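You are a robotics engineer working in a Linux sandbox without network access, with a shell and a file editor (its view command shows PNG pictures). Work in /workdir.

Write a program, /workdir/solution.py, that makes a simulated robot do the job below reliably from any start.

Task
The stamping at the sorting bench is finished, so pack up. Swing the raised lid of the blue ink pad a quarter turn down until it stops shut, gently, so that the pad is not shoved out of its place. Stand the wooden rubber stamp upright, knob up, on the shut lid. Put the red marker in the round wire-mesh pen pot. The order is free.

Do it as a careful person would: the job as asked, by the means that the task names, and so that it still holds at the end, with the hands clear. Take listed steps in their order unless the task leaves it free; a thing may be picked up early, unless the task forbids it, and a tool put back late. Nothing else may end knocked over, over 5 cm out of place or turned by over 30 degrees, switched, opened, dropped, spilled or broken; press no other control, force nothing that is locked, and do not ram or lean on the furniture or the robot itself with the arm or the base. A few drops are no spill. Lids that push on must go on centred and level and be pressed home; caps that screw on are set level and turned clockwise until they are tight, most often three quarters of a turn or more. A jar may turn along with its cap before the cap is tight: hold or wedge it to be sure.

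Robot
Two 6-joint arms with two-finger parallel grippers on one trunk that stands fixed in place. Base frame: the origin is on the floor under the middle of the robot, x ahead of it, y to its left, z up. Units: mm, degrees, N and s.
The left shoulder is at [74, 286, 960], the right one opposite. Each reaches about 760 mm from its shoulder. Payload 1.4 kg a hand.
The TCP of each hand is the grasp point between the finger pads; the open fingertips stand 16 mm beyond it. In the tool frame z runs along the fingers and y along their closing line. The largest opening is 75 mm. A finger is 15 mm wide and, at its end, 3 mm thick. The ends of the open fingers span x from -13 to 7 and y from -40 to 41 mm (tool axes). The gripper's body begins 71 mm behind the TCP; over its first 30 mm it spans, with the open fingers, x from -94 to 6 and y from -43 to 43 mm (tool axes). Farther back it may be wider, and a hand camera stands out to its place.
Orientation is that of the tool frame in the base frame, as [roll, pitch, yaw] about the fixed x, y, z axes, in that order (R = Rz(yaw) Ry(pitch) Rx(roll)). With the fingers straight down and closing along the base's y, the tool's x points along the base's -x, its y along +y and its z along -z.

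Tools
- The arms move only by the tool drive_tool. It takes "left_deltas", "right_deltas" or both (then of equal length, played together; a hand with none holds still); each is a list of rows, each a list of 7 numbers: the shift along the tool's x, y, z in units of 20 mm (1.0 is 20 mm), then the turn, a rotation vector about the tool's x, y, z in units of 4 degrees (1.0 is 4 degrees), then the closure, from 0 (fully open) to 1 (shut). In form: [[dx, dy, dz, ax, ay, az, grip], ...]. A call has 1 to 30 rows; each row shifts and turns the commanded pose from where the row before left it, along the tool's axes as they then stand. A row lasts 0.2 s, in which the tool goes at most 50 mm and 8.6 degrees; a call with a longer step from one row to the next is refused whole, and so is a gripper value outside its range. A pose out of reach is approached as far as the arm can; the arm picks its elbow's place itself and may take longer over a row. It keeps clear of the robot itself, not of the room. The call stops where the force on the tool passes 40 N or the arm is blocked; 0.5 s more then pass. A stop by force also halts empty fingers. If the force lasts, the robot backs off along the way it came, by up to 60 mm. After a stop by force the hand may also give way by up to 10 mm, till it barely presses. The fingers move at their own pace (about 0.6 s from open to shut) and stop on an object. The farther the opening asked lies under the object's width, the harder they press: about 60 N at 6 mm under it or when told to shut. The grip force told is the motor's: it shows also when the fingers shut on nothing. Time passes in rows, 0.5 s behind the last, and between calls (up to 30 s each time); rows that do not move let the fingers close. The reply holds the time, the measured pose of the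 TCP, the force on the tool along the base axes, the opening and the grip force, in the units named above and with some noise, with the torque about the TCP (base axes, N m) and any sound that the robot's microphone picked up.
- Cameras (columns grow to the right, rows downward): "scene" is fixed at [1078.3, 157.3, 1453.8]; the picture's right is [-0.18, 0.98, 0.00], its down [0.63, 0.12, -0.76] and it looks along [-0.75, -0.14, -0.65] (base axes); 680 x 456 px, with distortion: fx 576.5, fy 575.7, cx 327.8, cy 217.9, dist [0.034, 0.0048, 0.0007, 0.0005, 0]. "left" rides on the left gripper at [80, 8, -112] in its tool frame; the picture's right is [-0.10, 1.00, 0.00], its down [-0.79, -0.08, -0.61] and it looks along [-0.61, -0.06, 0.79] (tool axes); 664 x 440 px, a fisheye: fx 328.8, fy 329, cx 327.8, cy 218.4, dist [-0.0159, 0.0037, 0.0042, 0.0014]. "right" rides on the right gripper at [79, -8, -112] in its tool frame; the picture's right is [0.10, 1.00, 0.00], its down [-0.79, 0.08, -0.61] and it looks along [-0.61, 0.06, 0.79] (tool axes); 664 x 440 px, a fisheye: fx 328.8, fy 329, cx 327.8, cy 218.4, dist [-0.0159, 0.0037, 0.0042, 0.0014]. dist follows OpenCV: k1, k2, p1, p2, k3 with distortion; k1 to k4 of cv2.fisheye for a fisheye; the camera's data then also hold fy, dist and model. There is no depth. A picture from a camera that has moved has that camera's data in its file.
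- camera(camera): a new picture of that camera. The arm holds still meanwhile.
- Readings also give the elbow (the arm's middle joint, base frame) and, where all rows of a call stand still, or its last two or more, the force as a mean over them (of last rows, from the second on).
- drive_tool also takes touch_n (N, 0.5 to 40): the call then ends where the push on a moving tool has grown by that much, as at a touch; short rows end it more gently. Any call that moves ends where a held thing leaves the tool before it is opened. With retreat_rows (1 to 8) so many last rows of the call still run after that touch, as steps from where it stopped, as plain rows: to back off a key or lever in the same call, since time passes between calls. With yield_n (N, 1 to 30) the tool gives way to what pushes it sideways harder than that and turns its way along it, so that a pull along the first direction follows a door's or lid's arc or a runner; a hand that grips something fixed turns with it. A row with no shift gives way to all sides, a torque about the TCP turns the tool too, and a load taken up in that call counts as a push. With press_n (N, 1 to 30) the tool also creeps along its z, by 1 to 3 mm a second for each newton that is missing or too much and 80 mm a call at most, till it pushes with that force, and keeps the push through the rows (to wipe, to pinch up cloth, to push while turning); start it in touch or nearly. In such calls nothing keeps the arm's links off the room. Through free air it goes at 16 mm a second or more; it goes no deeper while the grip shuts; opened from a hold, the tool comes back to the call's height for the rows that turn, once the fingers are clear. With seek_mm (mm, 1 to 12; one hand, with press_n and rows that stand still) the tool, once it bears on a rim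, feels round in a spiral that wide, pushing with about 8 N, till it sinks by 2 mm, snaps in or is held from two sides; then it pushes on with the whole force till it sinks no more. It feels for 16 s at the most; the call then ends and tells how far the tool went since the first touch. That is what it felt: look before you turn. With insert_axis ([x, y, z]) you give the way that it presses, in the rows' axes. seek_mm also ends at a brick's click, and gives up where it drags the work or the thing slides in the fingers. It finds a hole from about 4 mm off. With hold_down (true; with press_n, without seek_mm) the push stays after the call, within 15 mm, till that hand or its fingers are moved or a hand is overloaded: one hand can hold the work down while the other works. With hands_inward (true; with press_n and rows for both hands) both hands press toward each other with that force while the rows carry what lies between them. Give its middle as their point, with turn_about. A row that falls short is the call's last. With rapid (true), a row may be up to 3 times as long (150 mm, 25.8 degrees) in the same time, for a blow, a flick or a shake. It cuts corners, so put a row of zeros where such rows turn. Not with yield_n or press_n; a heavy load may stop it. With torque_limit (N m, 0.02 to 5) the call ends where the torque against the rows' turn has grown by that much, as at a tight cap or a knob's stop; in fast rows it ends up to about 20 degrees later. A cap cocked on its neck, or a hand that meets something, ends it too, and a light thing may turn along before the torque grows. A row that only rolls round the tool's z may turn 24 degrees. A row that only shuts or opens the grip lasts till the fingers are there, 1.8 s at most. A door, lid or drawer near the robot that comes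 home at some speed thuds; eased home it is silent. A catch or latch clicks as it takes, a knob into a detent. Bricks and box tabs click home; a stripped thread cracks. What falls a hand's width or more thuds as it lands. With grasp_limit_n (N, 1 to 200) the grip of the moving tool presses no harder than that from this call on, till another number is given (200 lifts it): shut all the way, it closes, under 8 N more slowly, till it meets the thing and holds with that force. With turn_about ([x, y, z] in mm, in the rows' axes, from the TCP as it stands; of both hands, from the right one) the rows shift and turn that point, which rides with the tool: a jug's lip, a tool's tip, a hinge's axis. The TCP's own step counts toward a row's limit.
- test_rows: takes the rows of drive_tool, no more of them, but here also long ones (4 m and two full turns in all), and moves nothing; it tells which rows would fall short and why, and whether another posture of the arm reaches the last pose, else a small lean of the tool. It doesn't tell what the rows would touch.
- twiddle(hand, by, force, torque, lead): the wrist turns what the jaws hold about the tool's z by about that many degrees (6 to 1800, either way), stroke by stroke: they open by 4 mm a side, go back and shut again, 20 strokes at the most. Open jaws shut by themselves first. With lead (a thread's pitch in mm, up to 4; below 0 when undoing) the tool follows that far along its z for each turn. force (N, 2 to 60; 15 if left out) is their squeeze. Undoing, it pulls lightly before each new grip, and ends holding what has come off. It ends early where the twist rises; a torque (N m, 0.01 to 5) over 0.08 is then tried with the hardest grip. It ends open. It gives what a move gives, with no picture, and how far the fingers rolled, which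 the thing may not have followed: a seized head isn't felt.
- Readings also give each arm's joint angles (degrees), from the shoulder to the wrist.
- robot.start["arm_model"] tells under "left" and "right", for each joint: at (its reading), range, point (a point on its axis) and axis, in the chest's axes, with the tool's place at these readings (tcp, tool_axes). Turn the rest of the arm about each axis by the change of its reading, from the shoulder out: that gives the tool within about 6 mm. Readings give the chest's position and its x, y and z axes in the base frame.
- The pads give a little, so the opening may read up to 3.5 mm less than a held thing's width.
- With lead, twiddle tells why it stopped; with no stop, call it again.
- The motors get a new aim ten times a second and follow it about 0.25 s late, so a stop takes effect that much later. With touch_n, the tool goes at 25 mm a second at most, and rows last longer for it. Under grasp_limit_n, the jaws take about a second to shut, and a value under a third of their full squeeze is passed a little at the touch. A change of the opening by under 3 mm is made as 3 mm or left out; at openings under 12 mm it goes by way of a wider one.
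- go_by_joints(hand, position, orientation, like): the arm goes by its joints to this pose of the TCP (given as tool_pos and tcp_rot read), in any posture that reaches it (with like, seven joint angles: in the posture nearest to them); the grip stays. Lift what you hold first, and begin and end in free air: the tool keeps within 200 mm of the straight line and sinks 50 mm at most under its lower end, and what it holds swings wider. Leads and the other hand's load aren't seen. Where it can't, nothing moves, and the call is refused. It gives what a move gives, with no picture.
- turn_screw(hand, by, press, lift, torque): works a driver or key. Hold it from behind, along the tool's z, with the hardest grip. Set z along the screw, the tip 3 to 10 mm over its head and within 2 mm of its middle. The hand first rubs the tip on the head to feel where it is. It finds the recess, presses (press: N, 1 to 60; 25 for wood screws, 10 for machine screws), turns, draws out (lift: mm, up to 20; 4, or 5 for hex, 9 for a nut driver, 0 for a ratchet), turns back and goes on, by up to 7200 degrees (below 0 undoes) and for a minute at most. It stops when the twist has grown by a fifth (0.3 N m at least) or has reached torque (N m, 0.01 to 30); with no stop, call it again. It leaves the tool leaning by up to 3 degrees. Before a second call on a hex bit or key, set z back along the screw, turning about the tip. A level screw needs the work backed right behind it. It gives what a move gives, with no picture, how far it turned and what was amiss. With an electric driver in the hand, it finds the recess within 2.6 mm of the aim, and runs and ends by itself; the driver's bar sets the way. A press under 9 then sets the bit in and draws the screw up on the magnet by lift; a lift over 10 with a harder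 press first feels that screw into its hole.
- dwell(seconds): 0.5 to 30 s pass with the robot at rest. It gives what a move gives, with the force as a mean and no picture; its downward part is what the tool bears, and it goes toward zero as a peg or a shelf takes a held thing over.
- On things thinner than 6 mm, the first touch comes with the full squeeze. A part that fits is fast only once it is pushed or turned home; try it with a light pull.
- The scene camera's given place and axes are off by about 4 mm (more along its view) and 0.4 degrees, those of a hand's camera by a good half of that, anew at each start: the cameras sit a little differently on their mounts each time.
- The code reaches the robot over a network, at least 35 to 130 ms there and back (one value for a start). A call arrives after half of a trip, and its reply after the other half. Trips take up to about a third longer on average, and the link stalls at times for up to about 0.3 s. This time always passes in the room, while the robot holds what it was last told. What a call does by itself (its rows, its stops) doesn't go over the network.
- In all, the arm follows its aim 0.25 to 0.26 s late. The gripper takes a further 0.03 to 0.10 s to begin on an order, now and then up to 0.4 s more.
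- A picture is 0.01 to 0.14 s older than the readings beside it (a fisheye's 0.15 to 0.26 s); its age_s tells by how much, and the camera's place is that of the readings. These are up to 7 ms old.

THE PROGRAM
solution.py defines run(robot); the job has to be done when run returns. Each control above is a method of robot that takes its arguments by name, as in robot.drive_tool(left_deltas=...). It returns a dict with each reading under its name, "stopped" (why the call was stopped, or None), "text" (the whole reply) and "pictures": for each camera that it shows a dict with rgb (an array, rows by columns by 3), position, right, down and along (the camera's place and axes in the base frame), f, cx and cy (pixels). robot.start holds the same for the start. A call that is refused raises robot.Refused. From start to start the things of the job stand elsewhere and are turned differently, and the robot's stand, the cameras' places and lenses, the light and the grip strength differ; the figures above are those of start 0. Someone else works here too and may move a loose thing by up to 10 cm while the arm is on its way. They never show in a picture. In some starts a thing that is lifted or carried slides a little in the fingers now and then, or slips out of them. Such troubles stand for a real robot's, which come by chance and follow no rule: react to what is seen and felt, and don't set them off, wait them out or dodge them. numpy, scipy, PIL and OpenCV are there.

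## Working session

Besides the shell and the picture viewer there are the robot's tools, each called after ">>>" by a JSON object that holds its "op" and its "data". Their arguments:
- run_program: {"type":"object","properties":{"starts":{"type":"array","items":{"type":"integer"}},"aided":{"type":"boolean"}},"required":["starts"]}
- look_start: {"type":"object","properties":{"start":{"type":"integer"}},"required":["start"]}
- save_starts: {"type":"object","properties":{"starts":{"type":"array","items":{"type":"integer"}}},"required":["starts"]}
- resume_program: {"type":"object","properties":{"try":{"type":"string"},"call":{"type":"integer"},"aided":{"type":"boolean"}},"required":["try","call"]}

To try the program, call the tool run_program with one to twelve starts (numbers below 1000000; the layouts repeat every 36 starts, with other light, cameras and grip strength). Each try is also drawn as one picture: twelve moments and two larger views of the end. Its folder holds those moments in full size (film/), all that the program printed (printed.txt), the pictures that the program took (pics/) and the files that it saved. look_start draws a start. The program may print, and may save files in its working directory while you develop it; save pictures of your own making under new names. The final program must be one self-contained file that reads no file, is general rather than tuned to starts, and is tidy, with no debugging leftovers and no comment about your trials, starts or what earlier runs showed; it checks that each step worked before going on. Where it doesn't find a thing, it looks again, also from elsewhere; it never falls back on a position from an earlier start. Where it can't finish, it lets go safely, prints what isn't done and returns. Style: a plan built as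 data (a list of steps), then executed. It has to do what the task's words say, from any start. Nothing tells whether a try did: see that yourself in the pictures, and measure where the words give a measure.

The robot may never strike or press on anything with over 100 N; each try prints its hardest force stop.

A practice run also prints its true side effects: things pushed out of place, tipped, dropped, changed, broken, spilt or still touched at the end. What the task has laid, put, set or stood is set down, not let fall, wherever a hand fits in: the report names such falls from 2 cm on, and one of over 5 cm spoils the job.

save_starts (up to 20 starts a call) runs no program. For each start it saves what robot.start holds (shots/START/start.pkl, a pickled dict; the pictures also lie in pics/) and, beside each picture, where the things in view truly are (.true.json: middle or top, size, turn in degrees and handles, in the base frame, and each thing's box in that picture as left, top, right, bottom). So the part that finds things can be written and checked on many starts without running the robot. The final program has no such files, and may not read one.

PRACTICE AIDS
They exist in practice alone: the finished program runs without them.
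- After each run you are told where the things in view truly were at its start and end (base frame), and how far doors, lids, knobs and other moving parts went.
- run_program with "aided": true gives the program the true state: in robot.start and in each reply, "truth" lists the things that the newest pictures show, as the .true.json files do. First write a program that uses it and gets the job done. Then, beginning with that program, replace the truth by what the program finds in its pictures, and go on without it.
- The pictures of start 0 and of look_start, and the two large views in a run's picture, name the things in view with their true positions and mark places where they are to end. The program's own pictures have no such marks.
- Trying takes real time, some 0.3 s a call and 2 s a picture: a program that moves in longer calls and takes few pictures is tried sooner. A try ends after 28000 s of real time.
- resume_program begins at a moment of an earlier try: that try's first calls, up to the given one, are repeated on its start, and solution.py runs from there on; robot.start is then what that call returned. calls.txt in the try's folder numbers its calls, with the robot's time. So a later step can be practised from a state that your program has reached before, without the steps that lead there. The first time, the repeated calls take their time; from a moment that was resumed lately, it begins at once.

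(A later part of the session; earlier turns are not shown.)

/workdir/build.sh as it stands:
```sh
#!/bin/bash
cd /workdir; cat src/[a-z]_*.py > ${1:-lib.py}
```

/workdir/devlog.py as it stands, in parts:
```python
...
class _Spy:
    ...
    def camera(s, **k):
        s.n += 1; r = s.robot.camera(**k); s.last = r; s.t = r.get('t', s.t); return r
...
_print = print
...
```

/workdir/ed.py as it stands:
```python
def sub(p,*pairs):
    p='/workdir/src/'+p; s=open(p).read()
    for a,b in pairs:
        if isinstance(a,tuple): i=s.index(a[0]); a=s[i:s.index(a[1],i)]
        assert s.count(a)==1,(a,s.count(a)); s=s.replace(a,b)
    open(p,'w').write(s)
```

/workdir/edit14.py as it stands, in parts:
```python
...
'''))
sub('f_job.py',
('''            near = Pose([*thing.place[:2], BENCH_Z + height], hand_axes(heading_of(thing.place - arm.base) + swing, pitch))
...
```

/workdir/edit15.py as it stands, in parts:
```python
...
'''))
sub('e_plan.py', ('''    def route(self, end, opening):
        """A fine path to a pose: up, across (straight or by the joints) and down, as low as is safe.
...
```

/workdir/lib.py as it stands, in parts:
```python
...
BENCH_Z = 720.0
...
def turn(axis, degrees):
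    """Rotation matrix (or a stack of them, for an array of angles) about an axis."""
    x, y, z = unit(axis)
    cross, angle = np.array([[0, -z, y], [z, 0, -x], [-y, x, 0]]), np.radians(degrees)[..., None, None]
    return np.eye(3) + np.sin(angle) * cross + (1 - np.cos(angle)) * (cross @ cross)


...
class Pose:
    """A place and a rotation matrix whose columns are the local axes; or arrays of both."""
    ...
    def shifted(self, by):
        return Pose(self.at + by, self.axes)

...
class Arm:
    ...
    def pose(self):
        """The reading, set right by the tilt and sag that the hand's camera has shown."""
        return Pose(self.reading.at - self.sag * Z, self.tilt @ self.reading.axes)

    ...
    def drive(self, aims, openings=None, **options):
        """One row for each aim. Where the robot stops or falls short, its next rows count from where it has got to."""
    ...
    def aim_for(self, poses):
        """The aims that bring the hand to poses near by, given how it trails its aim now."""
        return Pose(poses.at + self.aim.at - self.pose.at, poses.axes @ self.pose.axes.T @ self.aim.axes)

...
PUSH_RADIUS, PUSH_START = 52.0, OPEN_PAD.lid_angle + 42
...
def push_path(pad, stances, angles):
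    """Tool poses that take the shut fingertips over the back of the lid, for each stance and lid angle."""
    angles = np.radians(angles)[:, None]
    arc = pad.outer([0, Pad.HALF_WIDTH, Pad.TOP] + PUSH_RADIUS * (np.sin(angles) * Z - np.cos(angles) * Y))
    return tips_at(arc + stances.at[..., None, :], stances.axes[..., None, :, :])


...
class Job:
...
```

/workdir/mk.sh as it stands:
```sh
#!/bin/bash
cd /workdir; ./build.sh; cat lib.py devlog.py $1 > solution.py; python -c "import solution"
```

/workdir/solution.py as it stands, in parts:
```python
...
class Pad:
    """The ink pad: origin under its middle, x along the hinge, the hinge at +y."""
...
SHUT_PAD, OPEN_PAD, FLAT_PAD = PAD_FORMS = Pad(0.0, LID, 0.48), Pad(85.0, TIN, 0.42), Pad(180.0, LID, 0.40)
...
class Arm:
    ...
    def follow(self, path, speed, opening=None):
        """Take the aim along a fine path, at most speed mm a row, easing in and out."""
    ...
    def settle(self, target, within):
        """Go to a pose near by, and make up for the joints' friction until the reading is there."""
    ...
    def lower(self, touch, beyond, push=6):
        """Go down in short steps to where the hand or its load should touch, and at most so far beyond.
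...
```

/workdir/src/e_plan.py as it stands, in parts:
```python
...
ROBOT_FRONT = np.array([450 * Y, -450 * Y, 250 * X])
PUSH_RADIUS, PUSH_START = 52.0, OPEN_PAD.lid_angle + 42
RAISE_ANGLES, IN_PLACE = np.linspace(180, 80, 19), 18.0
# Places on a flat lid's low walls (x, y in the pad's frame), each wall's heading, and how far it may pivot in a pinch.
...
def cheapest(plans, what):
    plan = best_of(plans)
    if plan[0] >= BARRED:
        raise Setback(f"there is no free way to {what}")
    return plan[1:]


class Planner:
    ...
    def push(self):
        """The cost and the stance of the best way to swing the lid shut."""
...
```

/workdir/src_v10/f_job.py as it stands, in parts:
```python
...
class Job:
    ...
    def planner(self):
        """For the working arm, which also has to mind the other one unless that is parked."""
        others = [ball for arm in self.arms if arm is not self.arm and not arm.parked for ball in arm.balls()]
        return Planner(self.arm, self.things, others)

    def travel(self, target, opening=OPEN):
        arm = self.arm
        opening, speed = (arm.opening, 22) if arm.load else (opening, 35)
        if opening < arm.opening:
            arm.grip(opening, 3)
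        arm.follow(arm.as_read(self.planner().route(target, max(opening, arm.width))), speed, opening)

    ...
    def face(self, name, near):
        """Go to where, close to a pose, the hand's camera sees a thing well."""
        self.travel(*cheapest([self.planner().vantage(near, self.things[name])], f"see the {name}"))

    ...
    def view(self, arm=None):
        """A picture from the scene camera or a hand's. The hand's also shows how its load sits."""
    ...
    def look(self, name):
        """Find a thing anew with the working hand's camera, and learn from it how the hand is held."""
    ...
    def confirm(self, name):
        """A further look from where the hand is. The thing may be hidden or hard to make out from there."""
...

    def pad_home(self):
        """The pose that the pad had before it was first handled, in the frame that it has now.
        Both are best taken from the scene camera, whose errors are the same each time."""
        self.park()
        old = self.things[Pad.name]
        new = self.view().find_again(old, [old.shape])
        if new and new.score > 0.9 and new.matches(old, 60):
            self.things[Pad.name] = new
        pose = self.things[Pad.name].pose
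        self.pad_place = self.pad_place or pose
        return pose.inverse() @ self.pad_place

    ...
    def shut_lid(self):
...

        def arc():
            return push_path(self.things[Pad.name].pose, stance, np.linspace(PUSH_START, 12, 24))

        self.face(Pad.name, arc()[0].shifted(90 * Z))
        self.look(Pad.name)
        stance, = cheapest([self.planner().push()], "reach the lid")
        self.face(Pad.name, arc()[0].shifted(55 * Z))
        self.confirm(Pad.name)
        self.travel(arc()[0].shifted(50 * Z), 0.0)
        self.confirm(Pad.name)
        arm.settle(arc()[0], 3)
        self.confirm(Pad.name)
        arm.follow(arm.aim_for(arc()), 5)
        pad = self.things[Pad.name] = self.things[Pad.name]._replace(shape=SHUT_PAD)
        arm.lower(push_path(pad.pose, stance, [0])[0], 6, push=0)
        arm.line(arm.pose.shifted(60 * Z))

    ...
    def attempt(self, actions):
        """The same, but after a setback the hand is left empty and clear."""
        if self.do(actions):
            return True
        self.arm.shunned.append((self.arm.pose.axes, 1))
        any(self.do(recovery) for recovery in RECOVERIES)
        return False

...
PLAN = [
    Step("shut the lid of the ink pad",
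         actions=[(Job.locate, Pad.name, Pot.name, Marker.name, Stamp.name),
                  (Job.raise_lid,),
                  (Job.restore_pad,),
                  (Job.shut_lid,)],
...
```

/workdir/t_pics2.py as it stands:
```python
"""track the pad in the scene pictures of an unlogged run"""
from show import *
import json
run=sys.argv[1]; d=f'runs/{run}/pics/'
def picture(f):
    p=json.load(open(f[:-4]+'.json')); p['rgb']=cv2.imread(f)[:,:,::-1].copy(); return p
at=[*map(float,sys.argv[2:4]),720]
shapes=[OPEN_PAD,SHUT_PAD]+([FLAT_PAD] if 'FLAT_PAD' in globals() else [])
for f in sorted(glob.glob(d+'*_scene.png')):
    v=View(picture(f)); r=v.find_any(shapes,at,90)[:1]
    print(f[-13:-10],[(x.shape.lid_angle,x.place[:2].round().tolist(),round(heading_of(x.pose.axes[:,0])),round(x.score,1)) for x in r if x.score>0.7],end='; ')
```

```bash
cd /workdir && export OMP_NUM_THREADS=1 OPENBLAS_NUM_THREADS=1 && python t_pics2.py 103_start182 540 -25; echo;  awk '{printf "%s %s %s|", $1,$2,substr($4,1,1)} END{print ""}' runs/103_start182/calls.txt | cut -c1-1500
```

```text
000 [(85.0, [592.0, -53.0], -154, 1.7)]; 004 [(85.0, [592.0, -53.0], -154, 1.7)]; 007 [(85.0, [591.0, -53.0], -154, 1.7)]; 011 [(85.0, [592.0, -52.0], -154, 1.7)]; 016 [(85.0, [592.0, -54.0], -154, 1.7)]; 020 [(85.0, [592.0, -54.0], -154, 1.7)]; 031 [(85.0, [485.0, -17.0], -123, 1.2)]; 034 [(180.0, [485.0, -16.0], -124, 1.5)]; 036 [(180.0, [485.0, -16.0], -123, 1.4)]; 039 [(180.0, [485.0, -15.0], -124, 1.5)]; 042 [(180.0, [485.0, -16.0], -124, 1.4)]; 047 [(180.0, [485.0, -15.0], -124, 1.4)]; 051 [(180.0, [485.0, -16.0], -123, 1.4)]; 076 [(85.0, [492.0, -16.0], -124, 1.7)]; 080 [(85.0, [492.0, -16.0], -124, 1.6)]; 084 [(85.0, [492.0, -16.0], -124, 1.7)]; 088 [(85.0, [492.0, -16.0], -124, 1.6)]; 092 [(85.0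, [491.0, -16.0], -124, 1.6)]; 102 [(0.0, [490.0, -18.0], 57, 1.1)]; 104 [(0.0, [490.0, -17.0], 57, 1.7)]; 106 [(0.0, [490.0, -17.0], 57, 1.6)]; 110 [(0.0, [490.0, -17.0], 57, 1.6)]; 114 []; 117 []; 130 []; 134 []; 137 [(0.0, [490.0, -18.0], 57, 1.2)]; 140 [(0.0, [491.0, -17.0], 57, 1.7)]; 158 [(0.0, [490.0, -17.0], 57, 1.8)]; 160 [(0.0, [493.0, -19.0], 53, 0.9)]; 163 [(0.0, [490.0, -17.0], 57, 1.8)]; 181 [(0.0, [490.0, -17.0], 57, 1.7)]; 183 [(0.0, [490.0, -17.0], 57, 1.1)]; 186 [(0.0, [490.0, -17.0], 57, 1.8)]; 203 [(0.0, [489.0, -17.0], 57, 1.7)]; 211 [(0.0, [490.0, -18.0], 57, 1.7)]; 213 [(0.0, [490.0, -18.0], 57, 1.8)]; 217 [(0.0, [490.0, -18.0], 57, 1.8)]; 221 [(0.0, [490.0, -18.0], 57, 1.7)]; 224 [(0.0, [489.0, -18.0], 57, 1.7)]; 228 [(0.0, [490.0, -17.0], 57, 1.8)]; 232 [(0.0, [490.0, -18.0], 57, 1.7)]; 234 [(0.0, [490.0, -17.0], 57, 1.7)]; 237 []; 250 []; 
1 6.4 d|2 10.1 d|3 10.2 c|4 29.2 d|5 29.3 c|6 30.8 c|7 37.3 d|8 37.4 c|9 38.7 c|10 43.5 d|11 45.3 d|12 45.4 c|13 46.7 c|14 51.3 d|15 51.4 c|16 52.8 c|17 62.9 d|18 63.7 d|19 64.5 d|20 65.3 d|21 66.1 d|22 66.9 d|23 68.7 d|24 68.8 c|25 75.0 d|26 75.1 c|27 76.3 c|28 80.8 c|29 88.6 d|30 88.7 c|31 122.6 d|32 122.7 c|33 124.1 c|34 131.8 d|35 133.4 d|36 133.5 c|37 134.8 c|38 138.5 d|39 139.3 d|40 139.4 c|41 140.6 c|42 144.8 d|43 145.8 d|44 146.6 d|45 147.4 d|46 148.2 d|47 149.0 d|48 149.8 d|49 150.6 d|50 151.6 d|51 152.5 d|52 155.4 d|53 161.2 d|54 162.2 d|55 163.4 d|56 164.2 d|57 165.8 d|58 168.0 d|59 175.1 d|60 177.4 d|61 177.5 c|62 186.6 d|63 187.7 d|64 187.8 c|65 189.2 c|66 198.4 d|67 198.5 c|68 199.8 c|69 204.4 d|70 206.4 d|71 206.6 c|72 207.9 c|73 212.1 d|74 212.9 d|75 213.0 c|76 214.4 c|77 223.9 d|78 224.7 d|79 225.5 d|80 226.3 d|81 227.1 d|82 228.1 d|83 229.9 d|84 230.0 c|85 233.7 d|86 233.8 c|87 235.0 c|88 239.7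 c|89 247.3 d|90 252.9 d|91 253.0 c|92 254.3 c|93 257.7 d|94 259.5 d|95 259.6 c|96 260.9 c|97 263.0 d|98 263.1 c|99 264.4 c|100 266.4 d|101 267.4 d|102 268.1 d|103 268.9 d|104 269.8 d|105 270.5 d|106 271.4 d|107 272.1 d|108 273.0 d|109 273.8 d|110 274.9 d|111 275.0 c|112 276.4 c|113 280.2 d|114 282.4 d|115 282.5 c|116 291.1 d|117 294.7 d|118 294.8 c|119 296.0 c|120 302.7 d|121 302.8 c|122 303.9 c|123 305.7 d|124 306.7 d|125 307.7 d|126 308.7 d|127 309.7 d|128 310.7 d|129 311.7 d|130 312.7 d|131 313.7 d|132 314.7 d|133 315.7 d|134 316.7 d|135 317.8 d|136 318.9 d|137 321
```

View /workdir/runs/103_start182/film.png

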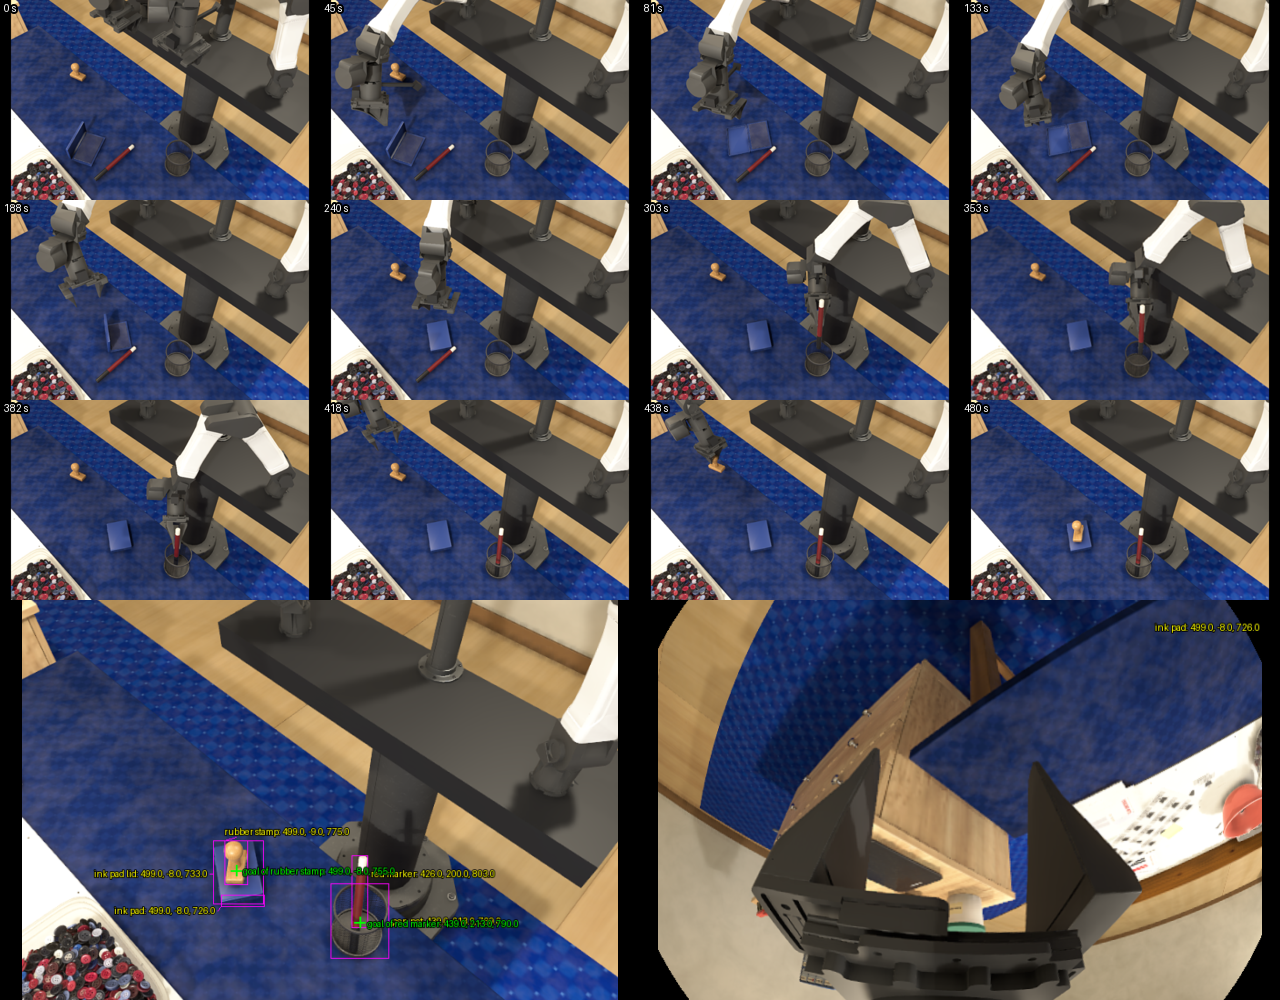

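```bash
cd /workdir && export OMP_NUM_THREADS=1 OPENBLAS_NUM_THREADS=1 && cat > exp26.py <<'E'
def _state(job):
    r = job.robot.robot.camera(camera='scene'); T = {t['name']: t for t in r['truth']}
    p = T['ink pad']
    return np.array(p['centre']), p['yaw'], T.get('ink pad lid', {}).get('now'), p.get('tilt')
def _say(job, a, tag):
    b = _state(job); _print(tag, 'lid', b[2], 'pad', ((b[0] - a[0]) @ turn(Z, a[1])).round(), (b[1] - a[1] + 180) % 360 - 180, 'dist', np.linalg.norm(job.arm.reading.at - a[0]).round())
def _run(robot):
    job = Job(robot); arm = job.arm = min(job.arms, key=lambda a: a.width); arm.opening = 0.0
    a = _state(job)
    pad = Pose([*a[0][:2], BENCH_Z], turn(Z, a[1])); stance = Pose(np.zeros(3), arm.pose.axes)
    path = push_path(pad, stance, np.linspace(PUSH_START, 12, 24))
    _print('off', (arm.pose.at - path[0].at).round())
    aims = arm.aim_for(path.shifted(arm.pose.at - path[0].at))
    for i in range(1, LAST, 2):
        arm.drive(aims[i:i + 2]); _say(job, a, f'{PUSH_START - 5 * (i + 1)}')
LAST = 20
E
./mk.sh exp26.py
```

```text
(no output)
```

>>> {"op": "resume_program", "data": {"try": "103_start182", "call": 16, "aided": true}}

```text
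start 182: the program ran to its end; ended at 64 s after 24 calls; force stops 0; side effects: ink pad was pushed out of place; picture: runs/104_start182/film.png
truly, at the start (base frame, mm): ink pad lid middle [618.0, -80.0, 764.0], turned to 85.0 degrees (shut 0.0, open 180.0); rubber stamp middle [430.0, -339.0, 759.0], turned -74.0 degrees; ink pad middle [601.0, -45.0, 726.0], turned -154.0 degrees; red marker middle [565.0, 55.0, 727.0], turned -90.0 degrees; pen pot middle [436.0, 207.0, 769.0], turned -167.0 degrees
truly, at the end (base frame, mm): ink pad lid middle [553.0, -45.0, 723.0], turned to 180.0 degrees (shut 0.0, open 180.0); ink pad middle [490.0, -8.0, 726.0], turned -120.0 degrees; red marker middle [565.0, 64.0, 727.0], turned -91.0 degrees; pen pot middle [436.0, 207.0, 769.0], turned -167.0 degrees; marker cap middle [632.0, 63.0, 727.0], turned -91.0 degrees; oblong clear tub middle [799.0, -9.0, 754.0], turned -92.0 degrees; oblong transfer offcut middle [800.0, -277.0, 725.0], its own corners [[785.0, -252.0, 724.0], [787.0, -304.0, 724.0], [815.0, -303.0, 724.0], [813.0, -251.0, 724.0]], 100% lying open; cut-out transfer middle [823.0, -261.0, 725.0], its own corners [[796.0, -236.0, 724.0], [797.0, -285.0, 726.0], [849.0, -267.0, 724.0], [849.0, -254.0, 724.0]], 100% lying open; yellow paper scrap middle [845.0, 172.0, 724.0], its own corners [[836.0, 176.0, 724.0], [843.0, 163.0, 724.0], [853.0, 169.0, 724.0], [846.0, 182.0, 724.0]], 100% lying open; peach lid middle [792.0, 278.0, 732.0], turned -90.0 degrees; low clear tub middle [974.0, -4.0, 750.0], turned -90.0 degrees; tall clear tub middle [959.0, 149.0, 773.0], turned -90.0 degrees
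truly, parts that move: ink pad lid turns from 0 (shut) to 180 (open) degrees: 85 at the start, 85 to 180 on the way, 180 at the end
off [-3. -2.  7.]
117.0 lid 85.0 pad [0. 0. 0.] 0.0 dist 97.0
107.0 lid 101.5 pad [ 46. -29.   0.] 10.0 dist 85.0
97.0 lid 120.0 pad [ 52. -35.   0.] 13.0 dist 84.0
87.0 lid 120.2 pad [ 55. -42.   0.] 16.0 dist 80.0
77.0 lid 123.8 pad [ 60. -52.   0.] 19.0 dist 74.0
67.0 lid 126.8 pad [ 65. -60.   0.] 23.0 dist 70.0
57.0 lid 131.6 pad [ 70. -68.   0.] 26.0 dist 66.0
47.0 lid 137.2 pad [ 77. -74.   0.] 30.0 dist 60.0
37.0 lid 141.2 pad [ 81. -78.   0.] 32.0 dist 59.0
27.0 lid 180.0 pad [ 84. -82.   0.] 34.0 dist 54.0
```

```bash
cd /workdir && grep -n "def find_any" -A16 src/c_view.py; grep -n "class Sighting" -A32 src/c_view.py src/b_shapes.py | cut -d- -f3- ; grep -n "def share_seen" -A6 src/c_view.py; grep -n "def merit" -A4 src/c_view.py
```

```text
286:    def find_any(self, shapes, middle, radius, *guesses):
287-        """The same for any of several forms. A lid that stands may also lean forward."""
288-        found = [new for shape in shapes for new in self.find(shape, middle, radius, *guesses)]
289-        if OPEN_PAD in shapes and all(new.score < 1.2 for new in found):
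290-            found += [new._replace(shape=OPEN_PAD) for new in self.find(LEANING_PAD, middle, radius, *guesses)]
291-        flats = [new for new in found if new.shape is FLAT_PAD and new.score > 1]
292-        return best_first(new for new in found if not any(new.is_part_of(flat) for flat in flats))
293-
294-    def find_again(self, old, shapes):
295-        """The best sighting near an earlier one, or None. It takes less to believe that the thing has stayed."""
296-        guess = (*old.place[:2], turn_vector(old.pose.axes @ old.shape.rest.axes.T)[2])
297-        found = [new.turned_like(old) for new in self.find_any(shapes, old.place, 130, guess)]
298-        found = [new for new in found if new.score > (0.35 if new.matches(old) else 1)]
299-        merits = [new.score + 0.3 if new.offset(old) < 25 else self.merit(new) for new in found]
300-        return found[np.argmax(merits)] if found else None
301-
302-    def edge_evidence(self, shape, pose, within):
src/c_view.py:5:class Sighting(namedtuple("Sighting", "shape pose score tilt sag", defaults=(1.0, np.eye(3), 0.0))):
    """Where a thing was seen and how well, and how much the hand that saw it was tilted and too low."""

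    @property
    def place(self):
        return self.pose.outer(self.shape.key_spot)

    def offset(self, other):
        """How far apart two sightings are; a turn counts as far as it moves the thing's ends."""
        yaw, period = turn_vector(self.pose.axes @ other.pose.axes.T)[2], 360 if self.shape.yaws[-1] > 180 else 180
        turned = abs((yaw + period / 2) % period - period / 2) * (len(self.shape.yaws) > 1)
        return np.linalg.norm(self.place - other.place) + np.radians(turned) * self.shape.span

    def matches(self, other, within=25):
        return self.shape is other.shape and self.offset(other) < within

    def turned_like(self, other):
        """A thing that looks the same after a half turn is taken to face the way it did before."""
        flip = self.shape.yaws[-1] < 180 and self.pose.axes[:, 0] @ other.pose.axes[:, 0] < 0
        return self._replace(pose=self.pose @ Pose(np.zeros(3), turn(Z, 180 * flip)))

    def is_part_of(self, flat):
        """Half of a pad that lies flat open may pass for a shut one,
        or for one whose lid stands, most easily on the same hinge."""
        hinge, own_hinge = (pad.pose.outer(Pad.HALF_WIDTH * Y) for pad in (flat, self))
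        needed = flat.score * (1.15 if np.linalg.norm(own_hinge - hinge) < 40 else 0.92)
        doubtful = self.shape is SHUT_PAD or (self.shape is OPEN_PAD and self.score < needed)
        return doubtful and np.linalg.norm(self.place - hinge) < 70

    def overlaps(self, other):
        middles = other.pose.inner(self.pose.outer(self.shape.balls[:, :3]))
        return other.shape.solids[0].distance(middles).min() <= 0

186:    def share_seen(self, shape, pose):
187-        outline = pose.outer(shape.template(pose.inner(self.camera.at), 6).points)
188-        return np.mean(self.sees(outline) & ~CROSSBEAM.covers(self.camera.at, outline, False))
189-
190-    def merit(self, sighting):
191-        """A sighting counts for less where part of the thing is out of sight."""
192-        return sighting.score * self.share_seen(sighting.shape, sighting.pose)
190:    def merit(self, sighting):
191-        """A sighting counts for less where part of the thing is out of sight."""
192-        return sighting.score * self.share_seen(sighting.shape, sighting.pose)
193-
194-    def area(self, colour, outline):
```

```bash
cd /workdir && export OMP_NUM_THREADS=1 OPENBLAS_NUM_THREADS=1 && rm -rf src_v11 && cp -r src src_v11 && cat > edit16.py <<'E'
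from ed import sub
sub('e_plan.py', ('''PUSH_RADIUS, PUSH_START = 52.0, OPEN_PAD.lid_angle + 42
''', '''PUSH_RADIUS, PUSH_START, PUSH_PAUSES = 52.0, 127, (107, 87, 62)
'''))
sub('f_job.py', ('''        def arc():
            return push_path(self.things[Pad.name].pose, stance, np.linspace(PUSH_START, 12, 24))

        self.face(Pad.name, arc()[0].shifted(90 * Z))
        self.look(Pad.name)
        stance, = cheapest([self.planner().push()], "reach the lid")
        self.face(Pad.name, arc()[0].shifted(55 * Z))
        self.confirm(Pad.name)
        self.travel(arc()[0].shifted(50 * Z), 0.0)
        self.confirm(Pad.name)
        arm.settle(arc()[0], 3)
        self.confirm(Pad.name)
        arm.follow(arm.aim_for(arc()), 5)
        pad = self.things[Pad.name] = self.things[Pad.name]._replace(shape=SHUT_PAD)
        arm.lower(push_path(pad.pose, stance, [0])[0], 6, push=0)
''', '''        def arc(angles):
            return push_path(self.things[Pad.name].pose, stance, angles)

        self.face(Pad.name, arc([PUSH_START])[0].shifted(90 * Z))
        self.look(Pad.name)
        stance, = cheapest([self.planner().push()], "reach the lid")
        self.face(Pad.name, arc([PUSH_START])[0].shifted(55 * Z))
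        self.confirm(Pad.name)
        self.travel(arc([PUSH_START])[0].shifted(50 * Z), 0.0)
        self.confirm(Pad.name)
        arm.settle(arc([PUSH_START])[0], 3)
        self.confirm(Pad.name)
        legs = [arm.aim_for(arc(np.linspace(*ends, 8))) for ends in pairwise((PUSH_START, *PUSH_PAUSES, 12))]
        for leg in legs[:-1]:
            arm.follow(leg, 5)
            self.watch_pad()
        arm.follow(legs[-1], 5)
        self.things[Pad.name] = self.things[Pad.name]._replace(shape=SHUT_PAD)
        arm.lower(arc([0])[0], 6, push=0)
'''), ('''    def pad_home(self):
''', '''    def watch_pad(self):
        self.view(self.arm)

    def pad_home(self):
'''))
E
python edit16.py && grep -n "import" src/a_head.py; python --version; sed -i 's/^from itertools import \(.*\), product/from itertools import \1, pairwise, product/' src/a_head.py && cat > exp27.py <<'E'
def _run(robot):
    job = Job(robot)
    job.attempt([PLAN[0].actions[0], (Job.shut_lid,)])
    job.view()
E
./mk.sh exp27.py; grep -n itertools solution.py
```

```text
5:from collections import namedtuple
6:from copy import copy
7:from functools import partial
8:from itertools import combinations_with_replacement, product
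10:import cv2
11:import numpy as np
12:from scipy.spatial import ConvexHull
13:from scipy.spatial.transform import Rotation
Python 3.13.15
8:from itertools import combinations_with_replacement, pairwise, product
```

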